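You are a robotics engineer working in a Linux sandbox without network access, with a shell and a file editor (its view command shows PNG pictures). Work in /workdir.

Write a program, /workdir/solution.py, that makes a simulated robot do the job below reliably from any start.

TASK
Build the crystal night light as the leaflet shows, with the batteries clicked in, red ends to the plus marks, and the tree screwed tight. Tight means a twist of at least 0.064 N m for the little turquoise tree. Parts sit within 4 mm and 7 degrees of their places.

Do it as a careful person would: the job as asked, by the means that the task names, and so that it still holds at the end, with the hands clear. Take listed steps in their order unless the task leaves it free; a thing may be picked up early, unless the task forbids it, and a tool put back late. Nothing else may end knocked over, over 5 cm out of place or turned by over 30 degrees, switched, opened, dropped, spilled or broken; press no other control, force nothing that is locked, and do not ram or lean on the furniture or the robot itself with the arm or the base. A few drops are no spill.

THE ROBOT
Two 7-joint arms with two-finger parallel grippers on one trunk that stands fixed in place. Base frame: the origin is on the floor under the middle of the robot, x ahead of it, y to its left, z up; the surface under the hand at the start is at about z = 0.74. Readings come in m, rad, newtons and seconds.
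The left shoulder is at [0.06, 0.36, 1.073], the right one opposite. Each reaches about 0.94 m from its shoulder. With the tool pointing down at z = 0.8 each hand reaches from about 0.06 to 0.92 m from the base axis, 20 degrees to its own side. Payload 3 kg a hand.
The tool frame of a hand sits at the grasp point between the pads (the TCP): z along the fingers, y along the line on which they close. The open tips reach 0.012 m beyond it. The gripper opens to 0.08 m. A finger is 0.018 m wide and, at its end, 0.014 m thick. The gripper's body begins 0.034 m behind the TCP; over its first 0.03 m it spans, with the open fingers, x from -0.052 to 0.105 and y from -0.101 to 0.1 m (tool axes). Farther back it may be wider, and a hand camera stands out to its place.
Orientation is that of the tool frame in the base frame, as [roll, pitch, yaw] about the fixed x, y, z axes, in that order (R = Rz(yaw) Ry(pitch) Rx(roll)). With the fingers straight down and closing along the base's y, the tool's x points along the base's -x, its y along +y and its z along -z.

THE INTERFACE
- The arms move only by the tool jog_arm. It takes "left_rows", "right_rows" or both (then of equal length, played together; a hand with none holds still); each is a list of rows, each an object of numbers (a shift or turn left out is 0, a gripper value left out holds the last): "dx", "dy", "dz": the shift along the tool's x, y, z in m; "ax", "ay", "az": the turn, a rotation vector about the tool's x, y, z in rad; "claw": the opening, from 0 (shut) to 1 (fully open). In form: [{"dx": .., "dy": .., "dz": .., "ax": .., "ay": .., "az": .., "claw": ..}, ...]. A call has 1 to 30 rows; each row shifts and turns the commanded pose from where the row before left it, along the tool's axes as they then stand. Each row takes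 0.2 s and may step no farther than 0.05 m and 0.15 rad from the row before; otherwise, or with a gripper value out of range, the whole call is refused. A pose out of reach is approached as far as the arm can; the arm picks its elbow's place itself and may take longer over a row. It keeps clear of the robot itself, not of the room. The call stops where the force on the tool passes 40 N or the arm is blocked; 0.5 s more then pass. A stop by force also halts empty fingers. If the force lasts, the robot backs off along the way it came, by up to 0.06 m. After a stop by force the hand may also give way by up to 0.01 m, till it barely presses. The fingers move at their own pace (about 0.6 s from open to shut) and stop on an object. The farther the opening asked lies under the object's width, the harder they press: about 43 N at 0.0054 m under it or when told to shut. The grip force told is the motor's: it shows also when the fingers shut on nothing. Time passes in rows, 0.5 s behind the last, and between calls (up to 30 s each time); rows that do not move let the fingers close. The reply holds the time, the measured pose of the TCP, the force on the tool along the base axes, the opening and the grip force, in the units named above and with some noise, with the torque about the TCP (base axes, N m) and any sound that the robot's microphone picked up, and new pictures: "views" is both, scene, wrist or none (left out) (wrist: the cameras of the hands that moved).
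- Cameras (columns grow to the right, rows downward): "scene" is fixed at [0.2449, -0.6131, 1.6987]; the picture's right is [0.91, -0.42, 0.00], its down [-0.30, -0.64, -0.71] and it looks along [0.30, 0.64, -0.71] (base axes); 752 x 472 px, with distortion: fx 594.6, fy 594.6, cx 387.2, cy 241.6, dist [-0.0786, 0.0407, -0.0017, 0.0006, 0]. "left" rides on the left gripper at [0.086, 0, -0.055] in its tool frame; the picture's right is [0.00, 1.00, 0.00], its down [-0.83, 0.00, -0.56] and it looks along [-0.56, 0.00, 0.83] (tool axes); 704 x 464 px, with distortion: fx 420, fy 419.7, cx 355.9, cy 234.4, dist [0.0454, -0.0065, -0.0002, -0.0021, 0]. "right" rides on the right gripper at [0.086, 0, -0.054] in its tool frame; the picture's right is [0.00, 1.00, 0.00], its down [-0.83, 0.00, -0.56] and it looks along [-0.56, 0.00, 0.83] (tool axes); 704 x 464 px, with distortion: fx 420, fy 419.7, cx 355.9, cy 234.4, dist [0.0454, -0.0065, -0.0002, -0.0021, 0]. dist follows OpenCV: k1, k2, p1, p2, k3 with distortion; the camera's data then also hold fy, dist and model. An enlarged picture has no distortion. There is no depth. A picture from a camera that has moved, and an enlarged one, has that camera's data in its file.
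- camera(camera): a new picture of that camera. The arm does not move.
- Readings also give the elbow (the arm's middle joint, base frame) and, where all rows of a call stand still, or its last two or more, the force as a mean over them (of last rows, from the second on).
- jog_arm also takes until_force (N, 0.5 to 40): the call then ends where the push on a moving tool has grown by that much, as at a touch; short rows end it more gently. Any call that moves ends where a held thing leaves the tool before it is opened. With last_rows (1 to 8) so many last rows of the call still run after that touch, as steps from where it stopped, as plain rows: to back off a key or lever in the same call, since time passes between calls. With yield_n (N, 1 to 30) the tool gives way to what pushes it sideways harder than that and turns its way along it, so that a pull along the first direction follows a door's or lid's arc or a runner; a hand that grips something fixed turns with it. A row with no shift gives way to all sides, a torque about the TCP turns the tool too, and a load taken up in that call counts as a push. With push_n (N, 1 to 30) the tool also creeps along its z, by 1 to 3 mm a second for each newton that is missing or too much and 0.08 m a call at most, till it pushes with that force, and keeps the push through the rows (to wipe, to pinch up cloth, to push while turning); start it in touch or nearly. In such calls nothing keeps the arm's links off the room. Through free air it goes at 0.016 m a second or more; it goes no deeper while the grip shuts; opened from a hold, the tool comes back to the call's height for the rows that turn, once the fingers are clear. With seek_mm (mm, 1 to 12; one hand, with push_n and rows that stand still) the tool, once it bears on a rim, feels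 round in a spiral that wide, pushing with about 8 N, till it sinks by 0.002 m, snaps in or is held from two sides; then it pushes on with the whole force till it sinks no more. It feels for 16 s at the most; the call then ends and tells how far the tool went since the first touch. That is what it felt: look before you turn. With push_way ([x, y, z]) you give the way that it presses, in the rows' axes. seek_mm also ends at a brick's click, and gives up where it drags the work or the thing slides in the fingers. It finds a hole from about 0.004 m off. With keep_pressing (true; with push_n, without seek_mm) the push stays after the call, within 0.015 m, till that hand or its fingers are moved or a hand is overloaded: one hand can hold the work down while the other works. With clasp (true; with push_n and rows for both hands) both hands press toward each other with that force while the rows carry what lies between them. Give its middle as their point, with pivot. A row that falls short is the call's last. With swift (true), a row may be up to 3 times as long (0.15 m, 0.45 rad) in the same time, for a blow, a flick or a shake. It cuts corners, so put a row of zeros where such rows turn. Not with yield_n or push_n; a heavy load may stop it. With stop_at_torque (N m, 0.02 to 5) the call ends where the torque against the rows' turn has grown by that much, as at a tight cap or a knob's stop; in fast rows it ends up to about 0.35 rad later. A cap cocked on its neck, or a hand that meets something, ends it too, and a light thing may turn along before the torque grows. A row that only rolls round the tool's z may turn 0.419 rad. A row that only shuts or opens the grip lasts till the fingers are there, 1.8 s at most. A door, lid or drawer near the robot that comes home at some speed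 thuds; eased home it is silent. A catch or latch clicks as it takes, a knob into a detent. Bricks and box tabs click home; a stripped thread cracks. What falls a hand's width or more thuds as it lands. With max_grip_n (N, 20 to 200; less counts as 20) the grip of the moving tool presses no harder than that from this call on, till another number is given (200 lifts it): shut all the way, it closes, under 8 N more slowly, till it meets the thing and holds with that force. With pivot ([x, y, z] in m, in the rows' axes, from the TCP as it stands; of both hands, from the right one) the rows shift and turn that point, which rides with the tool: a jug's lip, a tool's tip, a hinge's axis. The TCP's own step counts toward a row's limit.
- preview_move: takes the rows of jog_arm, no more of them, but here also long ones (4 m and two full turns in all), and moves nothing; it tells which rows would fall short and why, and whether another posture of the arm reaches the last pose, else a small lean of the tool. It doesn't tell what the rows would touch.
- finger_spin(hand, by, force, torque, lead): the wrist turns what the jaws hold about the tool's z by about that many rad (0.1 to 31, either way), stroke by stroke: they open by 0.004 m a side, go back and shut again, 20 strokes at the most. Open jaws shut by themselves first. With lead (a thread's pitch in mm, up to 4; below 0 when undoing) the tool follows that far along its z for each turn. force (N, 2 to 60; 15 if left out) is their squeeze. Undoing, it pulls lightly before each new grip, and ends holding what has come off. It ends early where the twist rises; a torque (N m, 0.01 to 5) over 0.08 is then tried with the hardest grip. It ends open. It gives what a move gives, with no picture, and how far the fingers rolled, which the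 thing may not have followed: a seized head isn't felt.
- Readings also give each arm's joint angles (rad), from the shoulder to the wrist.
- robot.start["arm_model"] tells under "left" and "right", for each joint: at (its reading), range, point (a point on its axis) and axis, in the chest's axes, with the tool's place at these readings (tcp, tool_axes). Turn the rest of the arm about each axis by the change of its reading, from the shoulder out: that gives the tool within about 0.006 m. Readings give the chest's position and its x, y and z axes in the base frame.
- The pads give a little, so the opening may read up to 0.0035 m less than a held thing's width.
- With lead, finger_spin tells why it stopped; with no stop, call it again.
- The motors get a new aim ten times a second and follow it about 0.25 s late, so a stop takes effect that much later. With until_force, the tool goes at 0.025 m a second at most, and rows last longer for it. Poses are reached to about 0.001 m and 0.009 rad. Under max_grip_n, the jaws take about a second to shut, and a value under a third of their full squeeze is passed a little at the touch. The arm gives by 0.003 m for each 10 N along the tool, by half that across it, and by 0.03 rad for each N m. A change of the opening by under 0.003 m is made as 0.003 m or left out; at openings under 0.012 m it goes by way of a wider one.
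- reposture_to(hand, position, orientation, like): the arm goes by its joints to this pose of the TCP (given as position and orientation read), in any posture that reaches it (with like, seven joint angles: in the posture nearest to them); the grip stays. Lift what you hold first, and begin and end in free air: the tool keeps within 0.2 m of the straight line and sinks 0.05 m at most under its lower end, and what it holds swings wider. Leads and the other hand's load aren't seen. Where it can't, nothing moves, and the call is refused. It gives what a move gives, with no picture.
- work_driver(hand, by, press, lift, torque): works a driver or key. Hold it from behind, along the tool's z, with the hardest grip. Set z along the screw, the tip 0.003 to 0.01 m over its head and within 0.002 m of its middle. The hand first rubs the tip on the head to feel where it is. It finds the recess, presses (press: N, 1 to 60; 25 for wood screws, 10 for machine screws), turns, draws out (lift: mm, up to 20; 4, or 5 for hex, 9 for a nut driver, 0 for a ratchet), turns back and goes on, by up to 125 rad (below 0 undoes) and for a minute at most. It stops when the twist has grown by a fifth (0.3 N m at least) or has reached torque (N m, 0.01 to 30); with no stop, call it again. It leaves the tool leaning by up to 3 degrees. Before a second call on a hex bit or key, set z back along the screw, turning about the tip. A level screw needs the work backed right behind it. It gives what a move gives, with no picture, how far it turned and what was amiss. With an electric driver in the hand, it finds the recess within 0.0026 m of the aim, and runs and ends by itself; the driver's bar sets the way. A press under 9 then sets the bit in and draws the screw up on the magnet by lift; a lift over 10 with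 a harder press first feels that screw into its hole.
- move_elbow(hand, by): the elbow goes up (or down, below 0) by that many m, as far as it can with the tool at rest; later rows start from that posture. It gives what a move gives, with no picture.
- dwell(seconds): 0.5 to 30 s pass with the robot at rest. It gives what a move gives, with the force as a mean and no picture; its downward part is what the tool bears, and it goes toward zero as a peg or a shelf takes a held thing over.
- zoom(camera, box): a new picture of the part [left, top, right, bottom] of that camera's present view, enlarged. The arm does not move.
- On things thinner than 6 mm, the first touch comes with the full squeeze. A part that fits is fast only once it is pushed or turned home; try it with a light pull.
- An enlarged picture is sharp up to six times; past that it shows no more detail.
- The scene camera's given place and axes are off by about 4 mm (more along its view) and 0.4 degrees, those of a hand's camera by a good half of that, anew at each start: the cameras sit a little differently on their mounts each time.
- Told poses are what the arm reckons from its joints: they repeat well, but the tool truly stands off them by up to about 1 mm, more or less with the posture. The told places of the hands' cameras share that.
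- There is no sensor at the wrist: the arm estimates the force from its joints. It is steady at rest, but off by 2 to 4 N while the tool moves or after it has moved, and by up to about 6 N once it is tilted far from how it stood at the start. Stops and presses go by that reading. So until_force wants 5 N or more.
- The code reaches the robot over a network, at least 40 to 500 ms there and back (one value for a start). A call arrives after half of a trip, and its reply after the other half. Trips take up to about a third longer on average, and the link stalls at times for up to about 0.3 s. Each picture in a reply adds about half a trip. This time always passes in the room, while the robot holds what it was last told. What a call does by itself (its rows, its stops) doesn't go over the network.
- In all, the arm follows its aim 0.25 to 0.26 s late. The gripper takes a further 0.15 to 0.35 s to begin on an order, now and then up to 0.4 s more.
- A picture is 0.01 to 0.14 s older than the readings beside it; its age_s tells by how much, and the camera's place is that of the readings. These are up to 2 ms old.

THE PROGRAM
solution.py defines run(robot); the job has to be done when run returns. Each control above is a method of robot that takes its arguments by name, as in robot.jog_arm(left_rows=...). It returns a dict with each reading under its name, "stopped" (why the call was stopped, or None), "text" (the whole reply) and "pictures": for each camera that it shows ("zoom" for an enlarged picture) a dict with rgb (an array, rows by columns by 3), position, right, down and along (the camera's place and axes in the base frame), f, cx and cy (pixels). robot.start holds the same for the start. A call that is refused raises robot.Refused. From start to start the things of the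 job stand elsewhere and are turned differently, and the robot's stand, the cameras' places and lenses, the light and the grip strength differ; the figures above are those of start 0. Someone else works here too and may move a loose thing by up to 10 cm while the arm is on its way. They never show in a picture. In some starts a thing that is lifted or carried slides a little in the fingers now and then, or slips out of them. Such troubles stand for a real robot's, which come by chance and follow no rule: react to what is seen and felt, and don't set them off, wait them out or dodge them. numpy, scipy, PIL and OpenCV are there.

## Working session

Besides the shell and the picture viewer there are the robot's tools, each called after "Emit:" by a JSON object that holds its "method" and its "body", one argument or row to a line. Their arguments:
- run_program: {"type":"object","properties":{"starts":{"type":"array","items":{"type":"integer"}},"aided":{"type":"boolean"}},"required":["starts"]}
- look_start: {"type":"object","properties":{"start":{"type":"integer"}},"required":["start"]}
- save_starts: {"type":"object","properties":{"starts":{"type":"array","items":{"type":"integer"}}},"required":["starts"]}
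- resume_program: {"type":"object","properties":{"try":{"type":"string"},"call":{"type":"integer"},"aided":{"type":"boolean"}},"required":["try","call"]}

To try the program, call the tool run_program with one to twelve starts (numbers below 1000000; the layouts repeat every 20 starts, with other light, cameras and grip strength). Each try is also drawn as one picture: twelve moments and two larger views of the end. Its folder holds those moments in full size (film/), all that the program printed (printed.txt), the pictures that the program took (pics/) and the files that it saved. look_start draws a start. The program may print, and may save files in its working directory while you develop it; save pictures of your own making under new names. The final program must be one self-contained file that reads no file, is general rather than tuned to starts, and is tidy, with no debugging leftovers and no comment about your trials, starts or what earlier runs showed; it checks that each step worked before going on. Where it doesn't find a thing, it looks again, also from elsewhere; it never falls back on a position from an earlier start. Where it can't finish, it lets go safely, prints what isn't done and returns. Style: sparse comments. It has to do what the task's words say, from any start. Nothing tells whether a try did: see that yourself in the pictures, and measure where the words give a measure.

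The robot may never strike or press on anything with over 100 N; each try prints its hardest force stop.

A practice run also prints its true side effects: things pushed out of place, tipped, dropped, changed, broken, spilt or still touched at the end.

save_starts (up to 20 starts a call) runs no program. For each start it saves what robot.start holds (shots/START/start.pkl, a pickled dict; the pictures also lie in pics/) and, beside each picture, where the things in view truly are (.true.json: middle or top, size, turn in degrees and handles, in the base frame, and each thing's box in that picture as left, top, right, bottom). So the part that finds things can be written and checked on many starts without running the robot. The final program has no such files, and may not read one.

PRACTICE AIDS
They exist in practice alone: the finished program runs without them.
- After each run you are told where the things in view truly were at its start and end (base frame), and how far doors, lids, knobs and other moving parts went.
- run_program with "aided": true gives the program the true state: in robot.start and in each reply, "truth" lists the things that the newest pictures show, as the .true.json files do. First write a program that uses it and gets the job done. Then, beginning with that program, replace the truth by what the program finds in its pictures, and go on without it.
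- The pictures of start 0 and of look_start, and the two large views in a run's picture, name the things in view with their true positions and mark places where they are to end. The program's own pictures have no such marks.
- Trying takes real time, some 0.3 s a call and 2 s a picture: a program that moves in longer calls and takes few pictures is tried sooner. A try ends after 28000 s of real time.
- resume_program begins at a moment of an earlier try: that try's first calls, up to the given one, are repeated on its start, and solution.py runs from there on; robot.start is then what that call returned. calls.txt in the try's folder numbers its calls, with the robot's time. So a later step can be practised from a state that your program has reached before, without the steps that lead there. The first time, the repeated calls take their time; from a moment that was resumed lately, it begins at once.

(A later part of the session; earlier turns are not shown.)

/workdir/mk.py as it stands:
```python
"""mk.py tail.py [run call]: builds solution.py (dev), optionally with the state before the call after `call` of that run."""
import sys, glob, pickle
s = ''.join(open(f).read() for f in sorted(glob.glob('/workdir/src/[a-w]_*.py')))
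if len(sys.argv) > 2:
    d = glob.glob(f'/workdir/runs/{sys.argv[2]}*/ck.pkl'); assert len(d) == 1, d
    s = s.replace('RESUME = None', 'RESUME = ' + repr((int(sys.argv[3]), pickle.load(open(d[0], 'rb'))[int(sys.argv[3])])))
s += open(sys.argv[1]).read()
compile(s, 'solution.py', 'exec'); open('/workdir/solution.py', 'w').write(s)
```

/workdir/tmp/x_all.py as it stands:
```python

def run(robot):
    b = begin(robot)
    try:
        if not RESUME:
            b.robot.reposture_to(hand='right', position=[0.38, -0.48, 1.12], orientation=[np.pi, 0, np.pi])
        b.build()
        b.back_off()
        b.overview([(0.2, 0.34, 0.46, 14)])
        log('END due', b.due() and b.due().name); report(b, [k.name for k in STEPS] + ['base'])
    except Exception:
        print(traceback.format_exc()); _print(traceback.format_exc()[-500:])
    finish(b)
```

```bash
cd /workdir && cat src/f_plan.py src/w_debug.py
```

```text
# ---------------------------------------------------------------- planning

HOVER = 60 * MM
READY = np.array((0.2, -0.1, 0, 2.0, 0, 1.5, -0.8))
# goals: poses for the thing; rise: how high over them it arrives; slack: how far the fingers open there.
Errand = namedtuple('Errand', 'goals rise leans slack')
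# grasp: the tool in the thing's frame; posture: that of the arm over the thing.
Plan = namedtuple('Plan', 'cost grasp width opening posture')


def grasps(thing, leans):
    """Tool poses that hold the thing, with its width there and their cost."""
    options = []
    middles = carry(thing.T, [np.array(hold.middle) * MM for hold in thing.kind.holds])
    for hold, middle in zip(thing.kind.holds, middles):
        if middle[2] < middles[:, 2].max() - 9 * MM:
            continue
        for line in np.vstack([hold.lines, np.negative(hold.lines)]) @ thing.T[:3, :3].T:
            for lean in np.array(leans) * DEG if abs(line[2]) < (0.4 if thing.kind is TREE else 0.22) else []:
                z = carry(turn(line, lean), unit(line * line[2] - Z))
                depth = min((hold.reach - 9 * abs(np.sin(lean))) * MM / np.cos(lean) - TIP, -2 * MM)
                tool = pose(middle + depth * z, np.column_stack([np.cross(line, z), line, z]))
                seen_end_on = np.linalg.norm((inv(thing.T) @ tool @ CAMERA)[:2, 3]) < 45 * MM
                options.append((tool, hold.width * MM, hold.cost + 3 * seen_end_on))
    return [np.array([option[k] for option in options]) for k in range(3)]


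def raised(poses, height):
    return shift(z=height) @ poses


class Planner:
    """Chooses grasps, postures and ways that keep clear of the scene."""

    def __init__(self, arm, scene):
        self.arm, self.scene, self.chain = arm, scene, arm.chain
        self.shunned = []
        self.chance = np.random.default_rng(0)

    def hand_room(self, tools, widths, boxes):
        return self.scene.clearance(hand_points(tools, widths), HAND_ROOM, boxes + [self.chain.column])

    def arm_room(self, q, boxes):
        return self.scene.clearance(self.chain.balls(q), self.chain.ball_radii, boxes)

    def crowding(self, tools, widths, boxes):
        """A cost for the hand at these poses and just over them; endless where it does not fit."""
        cost = np.full(len(tools), np.inf)
        fits = self.hand_room(tools, widths, boxes) > -0.3 * MM
        if fits.any():
            room = np.minimum(*[self.hand_room(backed(tools[fits], d), widths[fits], boxes) for d in (9 * MM, HOVER)])
            tilt = np.arccos(np.clip(-tools[fits, 2, 2], -1, 1))
            cost[fits] = np.where(room > 0, 2.5 * np.exp(-room / (3 * MM)) + 2 * tilt, np.inf)
        return cost

    def postures(self, lows, highs, boxes):
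        """For pairs of tool poses, the best posture at the high one that goes on to the low one, and its cost."""
        seeds = self.chain.seeds(lows)
        n = seeds.shape[1]
        low, low_ok = self.chain.solve(np.repeat(lows, n, 0), seeds.reshape(-1, 7))
        high, high_ok = self.chain.solve(np.repeat(highs, n, 0), low)
        room = np.minimum(self.arm_room(low, boxes), self.arm_room(high, boxes))
        cost = np.maximum(self.chain.strain(low), self.chain.strain(high)) + 0.5 * np.abs(high - low).max(1)
        for q in self.shunned:
            cost += 3 * (np.abs(high - q).max(1) < 0.35)
        cost = np.where(low_ok & high_ok & (room > 0), cost + 2 * np.exp(-np.abs(room) / 0.015), np.inf).reshape(-1, n)
        return high.reshape(-1, n, 7)[np.arange(len(lows)), cost.argmin(1)], cost.min(1)

    def rate(self, tools, highs, widths, boxes):
        """Postures and costs for the hand at these poses."""
        keys = np.round(np.column_stack([tools[:, :3].reshape(-1, 12), widths]), 4) + 0.0
        _, first, back = np.unique(keys, axis=0, return_index=True, return_inverse=True)
        cost, q = self.crowding(tools[first], widths[first], boxes), np.zeros((len(first), 7))
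        fits = np.isfinite(cost)
        if fits.any():
            q[fits], extra = self.postures(tools[first[fits]], highs[first[fits]], boxes)
            cost[fits] += extra
        return q[back.ravel()], cost[back.ravel()]

    def plan(self, thing, errand):
        """The best way to take the thing, so that it can then be set on one of the errand's goals."""
        boxes = self.scene.obstacles(thing)
        tools, widths, cost = grasps(thing, errand.leans)
        if not len(tools) or not errand.goals:
            return None
        tools, widths, cost = np.tile(tools, (2, 1, 1)), np.tile(widths, 2), np.r_[cost, cost + 1.5]
        openings = np.minimum(widths + np.repeat((16 * MM, 5 * MM), len(widths) // 2), 0.08)
        starts, extra = self.rate(tools, backed(tools, HOVER), openings, boxes)
        cost = cost + extra
        order = np.argsort(cost)[:np.isfinite(cost).sum()]
        best = None
        for batch in np.array_split(order, len(order) // 16 + 1):
            if not len(batch) or best and best.cost < cost[batch[0]] + 1.5:
                break
            i, j = np.array(list(product(batch, range(len(errand.goals))))).T
            held = inv(thing.T) @ tools[i]
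            ends = np.array(errand.goals)[j] @ held
            stops, extra = self.rate(ends, raised(ends, errand.rise), widths[i] + errand.slack, boxes)
            total = cost[i] + extra + 0.15 * np.abs(stops - starts[i]).sum(1)
            k = np.argmin(total)
            if total[k] < (best.cost if best else np.inf):
                best = Plan(total[k], held[k], widths[i[k]], openings[i[k]], starts[i[k]])
        return best

    def deliveries(self, load, errand):
        """The goals that the thing in the fingers can be set on, best first, each with the posture over it."""
        if not errand.goals:
            return []
        ends = np.array(errand.goals) @ inv(load.T)
        widths = np.full(len(ends), self.arm.width + errand.slack)
        stops, cost = self.rate(ends, raised(ends, errand.rise), widths, self.scene.obstacles())
        order = np.argsort(cost + 0.15 * np.abs(stops - self.arm.q).sum(1))
        return [(errand.goals[k], stops[k]) for k in order if np.isfinite(cost[k])]

    def free_spots(self, thing, radius, count=4):
        """The roomiest places on the table for the thing, those near it first."""
        scene = self.scene
        spots = grid(range(70, 420, 12), range(-650, -120, 12), [5]) + (scene.front, scene.left, scene.table)
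        boxes = [box for other in scene.things if other is not thing for box in other.boxes()]
        gaps = np.array([box.gap(spots) for box in boxes]) - radius
        heights = [max(box.corners[:, 2].max() - scene.table, np.ptp(thing.kind.skin[:, 2]), 0.04) for box in boxes]
        room = (gaps - 0.4 * (np.array(heights)[:, None] - 0.04)).min(0)
        cramped = np.maximum(0.33 - np.linalg.norm((spots - self.chain.points[0])[:, :2], axis=1), 0)
        score = np.minimum(room, 0.035) - 0.03 * np.linalg.norm(spots - thing.middle, axis=1) - 0.3 * cramped
        score[(gaps.min(0) < 8 * MM) | (spots[:, 0] < scene.front + radius + 0.03)] = -1
        chosen = []
        while len(chosen) < count and score.max() > -1:
            chosen.append(spots[np.argmax(score)] - 5 * MM * Z)
            score[np.linalg.norm(spots - chosen[-1], axis=1) < 0.07] = -1
        return chosen

    def load_room(self, tools, load, boxes):
        points = carry(load.T, load.kind.skin) @ tools[:, :3, :3].swapaxes(1, 2) + tools[:, None, :3, 3]
        return self.scene.clearance(points, 0, boxes)

    def passable(self, stops, load, boxes):
        """Whether the way through these postures keeps clear; it may be tight near its two ends only."""
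        q = np.vstack([np.linspace(a, b, int(np.abs(b - a).max() / 0.03) + 3) for a, b in zip(stops, stops[1:])])
        tools = self.chain.tools(q)
        room = np.minimum(self.hand_room(tools, self.arm.width, boxes), self.arm_room(q, boxes))
        if load:
            room = np.minimum(room, self.load_room(tools, load, boxes))
        way = 0.9 * MM * np.arange(len(q))
        return (room > np.minimum(np.minimum(room[0] + way, room[-1] + way[::-1]), 18 * MM) - 2 * MM).all()

    def detours(self, start, goal):
        """Postures to pass between two others: none, then ever higher ones, then ones off to any side."""
        yield []
        between = np.linspace(start, goal, 5)
        tools, levels = self.chain.tools(between), []
        for height in tools[[0, -1], 2, 3].min() + np.array((0.03, 0.06, 0.1, 0.15, 0.21, 0.28)):
            tools[:, 2, 3] = np.maximum(tools[:, 2, 3], height)
            levels.append(self.chain.solve(tools, between)[0])
            for chosen in ([2], [1], [3], [0], [4], [1, 3], [0, 4], [0, 2, 4], [0, 1, 2, 3, 4]):
                yield list(levels[-1][chosen])
        for k in range(120):
            vias = levels[k % len(levels)]
            middle = vias[2] + self.chance.random() * (READY - vias[2]) + self.chance.normal(0, 0.25, 7)
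            yield [vias[0], np.clip(middle, self.chain.low + 0.1, self.chain.high - 0.1), vias[4]]

    def route(self, goal, load):
        boxes = self.scene.obstacles()
        for vias in self.detours(self.arm.q, goal):
            if self.passable([self.arm.q, *vias, goal], load, boxes):
                return [*vias, goal]
        raise Stuck('there is no clear way')

import pickle, time, re, base64, traceback
np.set_printoptions(precision=1, suppress=True, linewidth=200)
DBG = dict(calls=0, truth={}, n=0, b=None, pics=0)
KINDS = dict(BASE=BASE, BATTERY=BATTERY, BOARD=BOARD, COVER=COVER, CRYSTAL=CRYSTAL, TREE=TREE, CASE=CASE, LEAFLET=LEAFLET, STAND=STAND, BLOCK=BLOCK, REST=REST, SET_COVER=SET_COVER)
KEY = {v: k for k, v in KINDS.items()}
LOG = None
_print = print
def print(*a):
    _print(*a, file=LOG)
    if LOG and a and str(a[0]).startswith('Setback'): _print(DBG['calls'], *a)
def log(*a): print(f"[{DBG['calls']}]", *[np.array2string(x, precision=2) if isinstance(x, np.ndarray) else x for x in a])
def change(thing, T): return step_of(inv(pose(thing.middle)) @ T @ inv(thing.T) @ pose(thing.middle)) / leeway(1, 1, 1, 1)
def OFFSET(kind): return np.eye(4)
NAMES = {'base': 'weighted lamp base', 'battery': 'blue battery', 'board': 'green lamp board', 'cover': 'lamp cover', 'crystal': 'rose quartz crystal', 'tree': 'little turquoise tree', 'case': 'clear case', 'block': 'crystal block', 'rest': 'battery rest'}
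class Spy:
    def __init__(self, robot): self.r = robot; self.start = robot.start; self.Refused = robot.Refused
    def __getattr__(self, name):
        def call(**k):
            if DBG['b'] is not None: CK[DBG['calls']] = dump(DBG['b'])
            DBG['calls'] += 1
            try: r = getattr(self.r, name)(**k)
            except self.r.Refused as e:
                log(name, 'REFUSED', str(e)[:300]); raise
            if 'left' in r.get('pictures', {}) and DBG.get('cam'):
                p = r['pictures']['left']; T = pose(r['left_position'], Rotation.from_euler('xyz', r['left_orientation']).as_matrix()) @ CAMERA
                C = pose(p['position'], Rotation.from_matrix(np.column_stack([p['right'], p['down'], p['along']])).as_matrix())
                print('   cam', step_of(inv(T) @ C) / MM, 'world', (C[:3, 3] - T[:3, 3]) / MM, step_of(C @ inv(T))[3:] / MM)
            if r.get('truth'): DBG['truth'] = r['truth']
            if 'left_position' in r:
                lines = [l for l in r['text'].split('\n') if l.strip() and not re.match(r'(time_s|left_|right_|chest|truth|picture|stopped|left joint|right joint)', l.strip())]
                opts = ' '.join(f'{a[:5]}={v}' for a, v in k.items() if a not in ('left_rows', 'position', 'orientation', 'like', 'hand', 'push_way'))
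                b = DBG['b']; qn = np.array(r['left_joint angles'])
                wall = (b.scene.left + 0.01 - (b.arm.chain.balls(qn[None])[0, :, 1] + b.arm.chain.ball_radii).max()) / MM
                extra = (f'WALL={wall:.0f} ' if wall < 15 else '') + (f"q={','.join(f'{x:.2f}' for x in qn)} way={np.abs(qn - b.arm.q).max():.2f}" if name[:3] == 'rep' else '')
                e = np.linalg.norm(np.diff(b.arm.chain.balls(np.array([qn, b.arm.q]))[:, 2:4].mean(1), axis=0)) / MM
                if name[:3] != 'rep' and e > 35: extra += f'ELBOW={e:.0f} room={wall:.0f} q=' + ','.join(f'{x:.2f}' for x in qn)
                dq = np.abs(np.array(r['left_joint angles']) - k['like']).max() if 'like' in k else 0
                st = re.sub(r'the force on the tool changed.*', 'touch', (r['stopped'] or '').replace('stopped in ', '').replace(' (left hand)', ''))
                print(f"  {DBG['calls']} t={r['time_s']:.1f} {name[:3]} {len(k.get('left_rows', []))} {opts} p={np.array(r['left_position'])/MM} F={np.array(r['left_ft_force'])} w={r['left_width']/MM:.1f} g={r['left_grip_force']:.0f}", f'dq={dq:.2f}' if dq > 0.15 else '', extra, st, ' '.join(lines)[:600])
            return r
        return call
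CK = {}
def dump(b):
    f = lambda t: t and (KEY[t.kind], t.T.tolist(), float(t.merit))
    s = b.scene
    return dict(mount=b.arm.mount.tolist(), grey=b.arm.grey.tolist(), front=float(s.front), left=float(s.left), fixed=[f(t) for t in s.fixed], loose=[f(t) for t in s.loose], fitted=[f(t) for t in s.fitted], carrier=f(s.carrier), load=f(b.load), load_width=float(b.load_width))
MOST = 9; MOVES = 45
def restore(b, d):
    b.ready = d['carrier'] is not None
    f = lambda t: t and Thing(KINDS[t[0]], rigid(np.array(t[1])), t[2])
    s = b.scene
    b.arm.mount, b.arm.grey, s.front, s.left = np.array(d['mount']), np.array(d['grey']), d['front'], d['left']
    s.fixed, s.loose, s.fitted = ([f(t) for t in d[k]] for k in ('fixed', 'loose', 'fitted'))
    s.carrier, b.load, b.load_width = f(d['carrier']), f(d['load']), d['load_width']
def report(b, kinds=None):
    for t in b.scene.things:
        if kinds and t.kind.name not in kinds: continue
        tr = [x for x in DBG['truth'] or [] if x['name'] == NAMES.get(t.kind.name)]
        e = ''
        if tr:
            x = min(tr, key=lambda x: np.linalg.norm(t.middle - x['centre']))
            if np.linalg.norm(t.middle - x['centre']) < 0.02: e = f"err {(t.middle - x['centre'])/MM} yaw {x['yaw']} tilt {x['tilt']}"
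        print(f"     {t.kind.name} m={t.merit:.2f} {t.middle/MM} yaw {yaw_of(t.T)/DEG:.1f} lean {lean_of(t.T)/DEG:.1f}", e)
_agreement = agreement
def agreement(views, model, T, tolerance, others=(), trust=0):
    a = _agreement(views, model, T, tolerance, others, trust)
    if len(views) <= 2:
        v = views[-1]
        if not hasattr(v, 'name'):
            v.name = f"ov_{DBG['calls']:03d}_{DBG['n']}.jpg"; DBG['n'] += 1; v.marks = {}
        if a >= v.marks.get(id(model), (0,))[0]:
            e = find_edges(v, model, T, 2 * tolerance, others)
            v.marks[id(model)] = (a, v.project(carry(T, e.points)), e.found & (np.abs(misfit(v, e, T)) < tolerance))
        im = np.clip(v.rgb, 0, 255).astype(np.uint8)[..., ::-1].copy()
        for _, ps, ok in v.marks.values():
            for p, f in zip(ps, ok): cv2.circle(im, tuple(int(c) for c in p * 8), 8, (0, 255, 0) if f else (0, 0, 255), -1, cv2.LINE_AA, 3)
        cv2.imwrite(v.name, im)
    return a
RESUME = None
def begin(robot):
    global LOG
    LOG = open('log.txt', 'w', buffering=1)
    b = Builder(Spy(robot))
    if RESUME: DBG['calls'] = RESUME[0]; restore(b, RESUME[1])
    DBG['b'] = b
    return b
def finish(b):
    CK[DBG['calls']] = dump(b); pickle.dump(CK, open('ck.pkl', 'wb')); LOG.close()
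```

```bash
cd /workdir && cat src/g_build.py
```

```text
# ---------------------------------------------------------------- the job

# Heights over the seat in mm: where a part arrives, where it can first touch, and from where on it may sit tight.
# Then the forces that press it home, and how far the fingers open to leave it.
Fitting = namedtuple('Fitting', 'over entry snug pushes slack')
FITTINGS = {
    BATTERY: Fitting(38, 12, 7.5, (14, 20, 26), 0), BOARD: Fitting(35, 7, 2.5, (12,), 12),
    COVER: Fitting(60, 26, 2.5, (12,), 12), CRYSTAL: Fitting(42, 8, 4, (12,), 10),
    TREE: Fitting(45, 10, 6.5, (5,), 12), CASE: Fitting(150, 50, 3, (8,), 12),
}
STEPS = [BATTERY] * 3 + [BOARD, COVER] + [CRYSTAL] * 4 + [TREE, CASE]
SLIGHT_LEANS = (0, -10, 10, -20, 20)
STEEP_LEANS = (-55, -48, -40, -32, -24, 24, 32, 40, 48, 55)


def spun(T, order):
    return [T @ turn(Z, 2 * np.pi * k / order) for k in range(order)]


def camera_over(x, y, z, pitch):
    """The tool pose for a camera at this place, looking down and so many degrees ahead."""
    return shift(x, y, z) @ turn(Y, (34.2 - pitch) * DEG) @ DOWN @ pose(-CAMERA[:3, 3])


class Builder:
    def __init__(self, robot):
        self.robot = robot
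        self.arm = Arm(robot)
        self.scene = Scene()
        self.planner = Planner(self.arm, self.scene)
        self.load = None
        self.load_width = 0.0
        self.ready = False
        self.aim = self.arm.q
        self.hover = 0.0

    # ---- moving and looking

    def carried(self):
        return Thing(self.load.kind, self.arm.T @ self.load.T)

    def travel(self, q):
        self.aim, self.hover = q, 0.0
        for stop in self.planner.route(q, self.load):
            self.arm.swing(stop)
            self.check_grip()
        self.hover = self.arm.T[2, 3]

    def visit(self, tools):
        """Goes to the first of these poses that can be had with room to spare."""
        tools, boxes = np.array(tools), self.scene.obstacles()
        q, cost = self.planner.postures(tools, tools, boxes)
        good = (cost < 4) & (self.planner.hand_room(tools, self.arm.width, boxes) > 15 * MM)
        if self.load:
            good &= self.planner.load_room(tools, self.load, boxes) > 20 * MM
        if good.any():
            self.travel(q[np.argmax(good)])
        return good.any()

    def overview(self, stations):
        scene, views = self.scene, []
        corner = np.array([scene.front, scene.left, scene.table])
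        for ahead, aside, height, pitch in stations:
            if self.visit([camera_over(*corner + (ahead + d, -aside, height), pitch - 150 * min(d, 0))
                           for d in (0, 0.04, -0.04, -0.08, -0.12)]):
                view = self.arm.look(screens([self.carried()]) if self.load else [])
                pixels = view.project(grid(range(50, 400, 8), range(-600, -30, 8), [0]) + corner)
                pixels = pixels[view.frames(pixels) & pick_pixels(view.clear, pixels)]
                grey = np.median(pick_pixels(view.rgb, pixels), 0)
                view.balance(grey)
                self.arm.grey = self.arm.grey * grey / grey.mean()
                views.append(view)
        return views

    def survey(self, elsewhere=0):
        stations = np.array([(0.13, 0.24, 0.48, 12), (0.3, 0.2, 0.48, 18), (0.27, 0.52, 0.48, 12), (0.13, 0.58, 0.48, 12)])
        stations += np.array([(0, 0, 0, 0), (0.06, 0.07, -0.06, -8), (-0.03, -0.04, 0.05, 0)])[elsewhere % 3]
        if abs(self.arm.T[1, 3] - self.scene.left) > 0.4:
            stations = stations[::-1]
        views = self.overview(stations)
        self.scene.update(views, self.load)
        return views

    def calibrate(self, far_views):
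        """Finds how the camera truly sits on the hand, from views of the base."""
        base, views = self.scene.carrier, list(far_views)
        for distance, yaw, lean in ((0.17, 0, -22), (0.15, 70, 0), (0.15, -70, 0), (0.24, 0, 20)):
            aims = [pose(base.middle) @ turn(Z, yaw * k * DEG) @ turn(Y, lean * k * DEG) @ DOWN
                    @ pose(-CAMERA[:3, 3] - (distance + d) * CAMERA[:3, 2]) for d in (0, 0.06) for k in (1, 0.7, 0.4)]
            if self.visit(aims):
                views.append(self.arm.look())
        play = np.r_[leeway(2.5, 3, 0.3, 0.3), leeway(4, 0, 0, 3)]
        others = self.scene.screens(base)

        def placed(a):
            for view in views:
                view.T = view.tool @ CAMERA @ nudge(a[:6] * play[:6])
            return base.T @ nudge(a[6:] * play[6:])

        def errors(a):
            T = placed(a)
            return np.concatenate([misfit(view, edges, T)[edges.found] for view, edges in sets])

        amount = np.zeros(12)
        for reach in np.array((7, 5, 3, 2, 1.2, 0.8)) * MM:
            T = placed(amount)
            sets = [(view, find_edges(view, BASE.shapes, T, reach, others)) for view in views]
            amount = settle(errors, amount, reach)
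        T = placed(amount)
        close = [agreement([view], BASE.shapes, T, 0.8 * MM, others) for view in views[len(far_views):]]
        log('calibration', amount * play / MM, np.array(close))
        if sum(share > 0.45 for share in close) < max(len(close) - 1, 2):
            raise Trouble('the views of the base disagree')
        self.arm.mount = CAMERA @ nudge(amount[:6] * play[:6])
        base.T = T

    def prepare(self, elsewhere=0):
        self.scene.find_borders(self.overview([(0.17, 0.18, 0.47, 0), (0.3, 0.16, 0.47, 15)]))
        views = self.survey(elsewhere)
        if not self.scene.carrier:
            raise Trouble('the base is not seen')
        self.calibrate(views)
        self.scene.find_borders(views)
        self.scene.fixed, self.scene.loose = [], []
        self.scene.update(views)
        self.ready = True

    def inspect(self, views, thing, anew=False):
        """Corrects a loose thing's pose from close views; anew, also which way round it lies."""
        kind, others, propped = thing.kind, self.scene.screens(thing), self.scene.propped(thing)
        T = (best_twin if anew else refine)(views, kind, thing.T, propped, others, (1.5, 0.8, 0.6))
        share = agreement(views, kind.shapes, T, 0.5 * MM, others)
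        log('inspect', kind.name, propped, np.array([share]), change(thing, T))
        if share < 0.35:
            thing.merit = 0
            raise Trouble(f'the {kind.name} is not where it was')
        thing.T = T

    def glance(self):
        """Looks whether everything is still in its place, and surveys the table if not."""
        scene = self.scene
        views = self.overview([(0.19, 0.34, 0.5, 6)])
        things = [scene.carrier] + scene.loose + [thing for thing in scene.fitted if thing.kind is CRYSTAL]
        DBG['gone'] = []
        changed = not views or any([thing.merit and scene.gone(views, thing) for thing in things])
        log('glance', changed, *[g for g in DBG['gone'] if changed or float(g[4:8]) < 0.45 or int(g[9:]) > 2])
        if changed:
            self.survey()

    def check_carrier(self, view, slack, least):
        carrier = self.scene.carrier
        others = self.scene.screens(carrier) + (screens([self.carried()]) if self.load else [])
        T = fit([view], carrier.kind.shapes, carrier.T, carrier.T, leeway(slack, 0, 0, slack),
                (2 * slack, slack, 1, 0.6), others)
        share = agreement([view], carrier.kind.shapes, T, MM, others)
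        log('carrier', round(share, 2), change(carrier, T))
        if share < least or wrong_way_round(view, Thing(carrier.kind, T), others):
            raise Trouble(f'the {carrier.kind.name} is not where it was')
        self.scene.move_carrier(T)

    def slipped(self):
        return self.load and self.arm.width < self.load_width - 6 * MM

    def check_grip(self):
        if self.slipped():
            name, self.load = self.load.kind.name, None
            raise Trouble(f'the {name} slipped out of the fingers')

    def measure_load(self, view):
        """Measures how the thing lies in the fingers, also after a slide. Tells whether it is seen there."""
        self.check_grip()
        load, tool = self.load, self.arm.T
        play = np.array([3 * MM, 0.5 * MM, 1.5 * MM, 0.5 * DEG, 4 * DEG, 1.5 * DEG])
        best, share = None, 0
        for sag, swing in product((0, 6 * MM, 12 * MM), np.array((0, -12, 12, -26, 26)) * DEG):
            start = raised(tool @ turn(Y, swing) @ load.T, -sag)
            T = fit([view], load.kind.shapes, start, tool, play, (6, 3, 1.5, 0.8, 0.6))
            found = agreement([view], load.kind.shapes, T, MM)
            if found > share + 0.05:
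                best, share = T, found
            if share > 0.75:
                break
        log('load', load.kind.name, round(share, 2), step_of(inv(tool) @ (tool @ load.T if best is None else best) @ inv(load.T)) / leeway(1, 1, 1, 1), (sag, swing) if sag or swing else '')
        if share > 0.4:
            load.T = inv(tool) @ best
        return share > 0.4

    def check_load(self, view):
        if not self.measure_load(view) or wrong_way_round(view, self.carried()):
            raise Misfit(f'the {self.load.kind.name} is not in the fingers as it was taken')

    # ---- what to move where

    def due(self):
        done = [thing.kind.name for thing in self.scene.fitted + [self.scene.carrier]]
        return next((kind for k, kind in enumerate(STEPS) if done.count(kind.name) <= STEPS[:k].count(kind)), None)

    def seats(self, kind):
        """The free seats for this kind, on the base or the cover."""
        if kind is BATTERY:
            seats = [along((0, y * MM, BATTERY_SEAT * MM), X) @ turn(Z, roll * DEG) for y in BAYS for roll in (0, -10, 10)]
        elif kind is CRYSTAL:
            seats = [T for x, y in SOCKETS for T in spun(flat(np.array((x, y, COVER_TOP - SOCKET_DEPTH)) * MM, np.pi / 2), 6)]
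        else:
            height, order = {BOARD: (BOARD_SEAT, 1), COVER: (PLINTH, 4), TREE: (BOSS_TOP, 24), CASE: (0, 4)}[kind]
            seats = spun(shift(z=height * MM), order)
        seats = [self.scene.carrier.T @ T for T in seats]
        free = [T for T in seats if all(apart(T, other.T) > 10 * MM for other in self.scene.fitted if other.kind is kind)]
        return free[:3] if kind is BATTERY and len(free) == len(seats) else free

    def to_seat(self, thing):
        fitting, lying = FITTINGS[thing.kind], lean_of(thing.T) > 0.5
        special = {TREE: (), CRYSTAL: (-24, -32, -40)} if lying else {TREE: (0,)}
        leans = special.get(thing.kind, SLIGHT_LEANS)
        return Errand(self.seats(thing.kind), fitting.over * MM, leans, fitting.slack * MM)

    def to_table(self, thing):
        """Errands that leave the thing in a roomy place, standing rather than lying."""
        for rest in thing.kind.rests:
            middle = carry(rest, thing.kind.middle) * (1, 1, 0)
            radius = np.linalg.norm((carry(rest, thing.kind.skin) - middle)[:, :2], axis=1).max()
            goals = [T @ pose(-middle) @ rest for spot in self.planner.free_spots(thing, radius) for T in spun(pose(spot), 12)]
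            tipping = abs(lean_of(rest) - lean_of(thing.T)) > 0.5
            yield Errand(goals, 45 * MM, STEEP_LEANS if tipping else SLIGHT_LEANS, 12 * MM)

    def handy(self, thing):
        """Whether the job could go on with the thing lying like this."""
        self.scene.loose.append(thing)
        if thing.kind is self.due():
            better = [errand for errand, rest in zip(self.to_table(thing), thing.kind.rests)
                      if lean_of(rest) < lean_of(thing.T) - 0.5]
            moves = [(thing, errand) for errand in [self.to_seat(thing), *better]]
        else:
            moves = [(part, errand) for part in self.scene.of(self.due())
                     for errand in [self.to_seat(part), *self.to_table(part)]]
        possible = any(self.planner.plan(*move) for move in moves)
        self.scene.loose.remove(thing)
        return possible

    def choose(self, kind):
        """A thing to take and its errand: the part that is due, or else one that is in its way."""
        def planned(things, errands):
            plans = [(self.planner.plan(thing, errand), thing, errand) for thing in things for errand in errands(thing)]
            return min((p for p in plans if p[0]), key=lambda p: p[0].cost, default=None)

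        def aside(thing):
            return next(([errand] for errand in self.to_table(thing) if self.planner.plan(thing, errand)), [])

        def for_itself():
            return planned(wanted, lambda thing: [self.to_seat(thing)]) or planned(wanted, aside)

        wanted = [thing for thing in self.scene.of(kind) if thing.merit]
        if not wanted:
            raise Trouble(f'no {kind.name} is seen')
        choice = for_itself()
        neighbours = [other for other in self.scene.loose if other.kind.holds and other.merit and other not in wanted]
        neighbours.sort(key=lambda other: min(box.gap(thing.middle) for thing in wanted for box in other.boxes()))
        for other in [] if choice else neighbours[:4]:
            self.scene.loose.remove(other)
            freed = for_itself()
            self.scene.loose.append(other)
            choice = freed and planned([other], aside)
            if choice:
                break
        if not choice:
            raise Trouble(f'the hand cannot get at the {kind.name}')
        return choice

    # ---- handling

    def take(self, plan, thing, errand):
        arm = self.arm
        for attempt in range(3):
            log('== take', thing.kind.name, round(plan.cost, 1), thing.middle / MM, 'lean', round(180 - lean_of(thing.T @ plan.grasp) / DEG), plan.width, plan.opening)
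            self.travel(plan.posture)
            arm.open(plan.opening)
            views, expected = [arm.look()], thing.T
            self.inspect(views, thing, anew=attempt == 0)
            if apart(thing.T, expected) < 2.5 * MM and angle_between(thing.T, expected) < 4 * DEG:
                break
            plan = self.planner.plan(thing, errand)
            if not plan:
                raise Trouble(f'the hand cannot get at the {thing.kind.name}')
        else:
            raise Trouble(f'the {thing.kind.name} does not keep its place')
        arm.reach(backed(thing.T @ plan.grasp, 27 * MM), stride=6 * MM)
        self.inspect(views + [arm.look()], thing)
        grasp = thing.T @ plan.grasp
        arm.glide(backed(grasp, 16 * MM), 3 * MM, until_force=9)
        arm.glide(grasp, 2.5 * MM, until_force=9)
        if apart(arm.T, grasp) > 2.5 * MM:
            raise Trouble(f'the fingers did not get down to the {thing.kind.name}')
        arm.shut(thing.kind.squeeze)
        if not -5.5 * MM < arm.width - plan.width < 3 * MM:
            arm.open(plan.opening)
            raise Trouble(f'the fingers missed the {thing.kind.name}')
        held = inv(arm.T) @ thing.T
        held[1, 3] -= carry(held, plan.grasp[:3, 3])[1]
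        self.load, self.load_width = Thing(thing.kind, held), arm.width
        self.scene.loose.remove(thing)
        arm.glide(raised(arm.T, 15 * MM), 4 * MM)
        self.check_grip()
        arm.reach(raised(arm.T, 25 * MM), 3 * MM)
        self.check_load(arm.look())

    def let_go(self, slack):
        arm = self.arm
        arm.open(arm.width + max(slack, 4.5 * MM))
        thing, self.load = self.carried(), None
        clear = backed(arm.T, HOVER)
        arm.glide(backed(arm.T, 20 * MM), 4 * MM)
        arm.reach(clear, 3 * MM)
        return thing

    def set_down(self, goal):
        arm = self.arm
        self.measure_load(arm.look())
        home = goal @ inv(self.load.T)
        arm.reach(raised(home, 30 * MM), 3 * MM, stride=5 * MM, until_force=12)
        arm.glide(raised(home, -3 * MM), 1.2 * MM, until_force=6)
        self.check_grip()
        thing = self.let_go(12 * MM)
        thing.T = goal
        self.scene.loose.append(thing)
        self.inspect([arm.look()], thing)

    def line_up(self, place):
        """Brings the load right over its place on the carrier, by sight of both. Tells the tool's pose there."""
        arm, scene, fitting = self.arm, self.scene, FITTINGS[self.load.kind]
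        for height, slack, least in ((fitting.over, 3, 0.4), (fitting.entry + 8, 1, 0.2)):
            arm.reach(raised(scene.carrier.T @ place @ inv(self.load.T), height * MM), stride=8 * MM)
            view = arm.look()
            self.check_load(view)
            self.check_carrier(view, slack, least)
            home = scene.carrier.T @ place @ inv(self.load.T)
            if self.planner.hand_room(home[None], arm.width, scene.obstacles())[0] < -2 * MM:
                raise Misfit(f'the {self.load.kind.name} lies badly in the fingers')
        return home

    def insert(self, home):
        """Lowers the load by feel and presses it home. Tells whether it went in."""
        arm, fitting = self.arm, FITTINGS[self.load.kind]
        arm.snapped = False
        for height in (fitting.entry + 5, fitting.entry + 2, -1.5):
            if not arm.glide(raised(home, height * MM), 1.3 * MM, until_force=7):
                break
        log('height', (arm.T[:3, 3] - home[:3, 3]) / MM)
        self.check_grip()
        if arm.T[2, 3] - home[2, 3] > (fitting.entry + 4) * MM:
            return False
        if arm.T[2, 3] - home[2, 3] > fitting.snug * MM:
            arm.push(fitting.pushes[0], seek_mm=3)
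        for force in fitting.pushes:
            if arm.snapped or arm.T[2, 3] - home[2, 3] > fitting.snug * MM:
                break
            arm.push(force)
        log('height', (arm.T[:3, 3] - home[:3, 3]) / MM)
        self.check_grip()
        return arm.T[2, 3] - home[2, 3] < fitting.snug * MM

    def click_in(self, battery):
        """Presses the battery down with shut fingers. Tells whether it snapped in or lies as low as it should."""
        arm, axis = self.arm, battery.T[:3, 2]
        axes = arm.T[:3, :3]
        way = unit(axes[:, 2] - axis * (axis @ axes[:, 2]))
        standoff = 7.16 * MM + np.abs(way @ axes) @ (9 * MM, 14 * MM, TIP)
        arm.shut(40)
        for offset, force in ((0, 22), (0, 30), (-8 * MM, 30), (8 * MM, 30)):
            top = pose(battery.middle + offset * axis - standoff * way, axes)
            arm.reach(raised(top, 15 * MM))
            arm.glide(top, 1.3 * MM, until_force=7)
            arm.push(force)
            proud = (top[:3, 3] - arm.T[:3, 3]) @ way
            log('top', proud / MM)
            arm.glide(raised(arm.T, 20 * MM), 4 * MM)
            if arm.snapped or proud < 1.5 * MM:
                break
        arm.reach(raised(top, 50 * MM), 3 * MM)
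        arm.open(0.04)
        return arm.snapped or proud < 1.5 * MM

    def screw_tight(self, seat):
        """Turns the tree until the twist rises at the end of its thread."""
        arm = self.arm
        upright = flat(carry(seat, (0, 0, 60.3 * MM)), yaw_of(arm.T @ DOWN)) @ DOWN
        log('upright', step_of(inv(arm.T) @ upright) / leeway(1, 1, 1, 1))
        if apart(arm.T, upright) > 2 * MM or angle_between(arm.T, upright) > 1.5 * DEG:
            arm.open(arm.width + 12 * MM)
            arm.reach(upright, stride=2 * MM, until_force=9)
        rolled = 0
        while rolled < 50:
            rolled += max(arm.spin(25), 1)
            if arm.stopped:
                break
        if rolled < 10 or 'twist' not in (arm.stopped or ''):
            arm.spin(-min(rolled + 7, 30))
            self.let_go(12 * MM)
            raise Trouble('the tree did not screw down')

    def install(self, seat):
        kind, scene = self.load.kind, self.scene
        place = inv(scene.carrier.T) @ seat
        if not any(self.insert(self.line_up(place)) for _ in range(3)):
            raise Misfit(f'the {kind.name} does not go in')
        seat = scene.carrier.T @ place
        if kind is TREE:
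            self.screw_tight(seat)
        thing = self.let_go(FITTINGS[kind].slack * MM)
        thing.T = seat
        scene.loose.append(thing)
        if kind is BATTERY and not (self.arm.snapped or self.click_in(thing)):
            raise Trouble('the battery did not click in')
        view, others = self.arm.look(), scene.screens(thing)
        T = refine([view], kind, seat, False, others, (1.5, 0.8, 0.6))
        share = agreement([view], kind.shapes, T, MM, others)
        log('seated', kind.name, round(share, 2), change(thing, T))
        if share < 0.4 or apart(T, seat) > 4 * MM or wrong_way_round(view, thing, others):
            raise Trouble(f'the {kind.name} is not in its place')
        scene.loose.remove(thing)
        if kind is COVER:
            thing, scene.carrier = scene.carrier, Thing(SET_COVER, T)
        scene.fitted.append(thing)

    def deliver(self, installing=True):
        """Installs the load if it is due and the hand fits there; else sets it on the table."""
        thing = self.carried()
        straight = thing.kind is not TREE or lean_of(self.load.T) > 165 * DEG
        if installing and thing.kind is self.due() and straight:
            for seat, posture in self.planner.deliveries(self.load, self.to_seat(thing)):
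                self.travel(posture)
                return self.install(seat)
        for errand in self.to_table(thing):
            ways = self.planner.deliveries(self.load, errand)
            if ways:
                goal, posture = next((way for way in ways[::2] if self.handy(Thing(thing.kind, way[0]))), ways[-1])
                self.travel(posture)
                return self.set_down(goal)
        raise Trouble(f'there is no place for the {thing.kind.name}')

    # ---- the whole job

    def back_off(self):
        """Draws the hand out of whatever it was doing, up to the height at which it arrived."""
        arm = self.arm
        depth = self.hover - arm.T[2, 3]
        if depth > 5 * MM:
            arm.glide((raised if self.load else backed)(arm.T, depth), 6 * MM)

    def recover(self, trouble, attempt):
        self.back_off()
        if self.slipped():
            self.load = None
        elif isinstance(trouble, Stuck):
            self.planner.shunned.append(self.aim)
        if self.load and isinstance(trouble, Misfit):
            self.deliver(installing=False)
        if self.ready:
            self.survey(attempt)
            report(self)

    def build(self):
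        trouble, setbacks = None, 0
        for _ in range(MOVES):
            try:
                if trouble:
                    self.recover(trouble, setbacks)
                    trouble = None
                if not self.ready:
                    self.prepare(setbacks)
                    report(self)
                if not self.due():
                    return
                if not self.load:
                    self.glance()
                    self.take(*self.choose(self.due()))
                self.deliver()
            except (Trouble, self.robot.Refused) as error:
                print('Setback:', error)
                trouble, setbacks = error, setbacks + 1
                if setbacks > MOST:
                    return
```

```bash
cd /workdir && python mk.py tmp/x_all.py && cat sm.py lg.sh
```

```text
"""sm.py run: compact summary"""
import sys,glob,re
for f in sorted(glob.glob(f'/workdir/runs/{sys.argv[1]}*/log.txt')):
    print('##',f.split('/')[-2]); out=''
    for l in open(f):
        l=l.rstrip()
        if m:=re.match(r'\[(\d+)\] == take (\w+) ([\d.]+) .* lean (\d+) ([\d.]+)',l): out+=f'\n{m[1]} {m[2]} c{m[3]} l{m[4]} w{float(m[5])*1000:.0f}'
        elif m:=re.match(r'\[\d+\] height \[(.*)\]',l): out+=f' h{float(m[1].split()[2]):.1f}'
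        elif m:=re.match(r'\[\d+\] top (\S+)',l): out+=f' top{float(m[1]):.1f}'
        elif m:=re.match(r'\[\d+\] (seated|load) \w+ (\S+) \[(.*?)\]',l):
            v=[float(x) for x in m[3].split()]; d=sum(x*x for x in v[:3])**.5; a=sum(x*x for x in v[3:])**.5
            if m[1]=='seated': out+=f' S{m[2]}/{d:.1f}'
            elif float(m[2])<0.7 or d>2.5 or a>3: out+=f' load{m[2]}/{d:.1f}/{a:.0f}'
        elif m:=re.match(r'\[\d+\] carrier (\S+)',l):
            if float(m[1])<0.55: out+=f' car{m[1]}'
        elif m:=re.match(r'\[\d+\] inspect \w+ (\w+) \[(.*?)\]',l):
            s=max(map(float,m[2].split()))
            if s<0.6: out+=f' insp{s}'
        elif 'calibration' in l: out+='\n'+re.sub(r' +',' ',l)
        elif 'glance True' in l: out+='\n'+l
        elif 'REFUSED' in l: out+=' R'
        elif l.startswith('Setback') or 'Error' in l or ' END ' in l: out+='\n'+l[:110]
        elif re.match(r'  \d+ t=',l):
            if ' fin ' in l: out+=' spin'+re.search(r'rolled: (\S+)',l)[1]+('T' if 'rose to the torque' in l else '['+l.split(' g=')[1][:150]+']' if re.search(r'g=\d+  \S',l) else '')
            if m:=re.search(r'WALL=(\S+)',l): out+=f' W{m[1]}' if int(m[1])<8 else ''
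            if (m:=re.search(r'dq=(\S+)',l)) and float(m[1])>0.4: out+=f' dq{m[1]}@{l.split()[0]}'
            if (m:=re.search(r'ELBOW=(\S+) room=(\S+)',l)) and int(m[1])>60: out+=f' E{m[1]}/{m[2]}@{l.split()[0]}'
            if 'leant' in l: out+=f' LEANT@{l.split()[0]}'
            if 'seek_' in l: out+=' seek'
            if m:=re.search(r'limit at (\d+) N',l): out+=f' !!{m[1]}N@{l.split()[0]}'
            if m:=re.search(r'heard: (.*?)( stops| fingers|$)',l): out+=f' <{m[1]}>'
    print(out.strip())
#!/bin/bash
# lg.sh run [from to]: log without call lines unless range given
for x in $(ls -d /workdir/runs/$1*/log.txt); do echo "## $x"
if [ -z "$2" ]; then grep -v '^\.\.\.' $x | grep -v '^$' | grep -vE '^  [0-9]+ t=' | cut -c1-200
else awk -v a=$2 -v b=$3 '/^  [0-9]+ t=/{n=$1} n>=a&&n<=b' $x | grep -v '^\.\.\.' | grep -v '^$' | grep -vE 'jog 1 views|^     ' | sed 's/(the readings.*measured one//; s/stops so far.*//; s/the force on the tool passed its limit at/LIMIT/' | cut -c1-${W:-240}; fi; done
```

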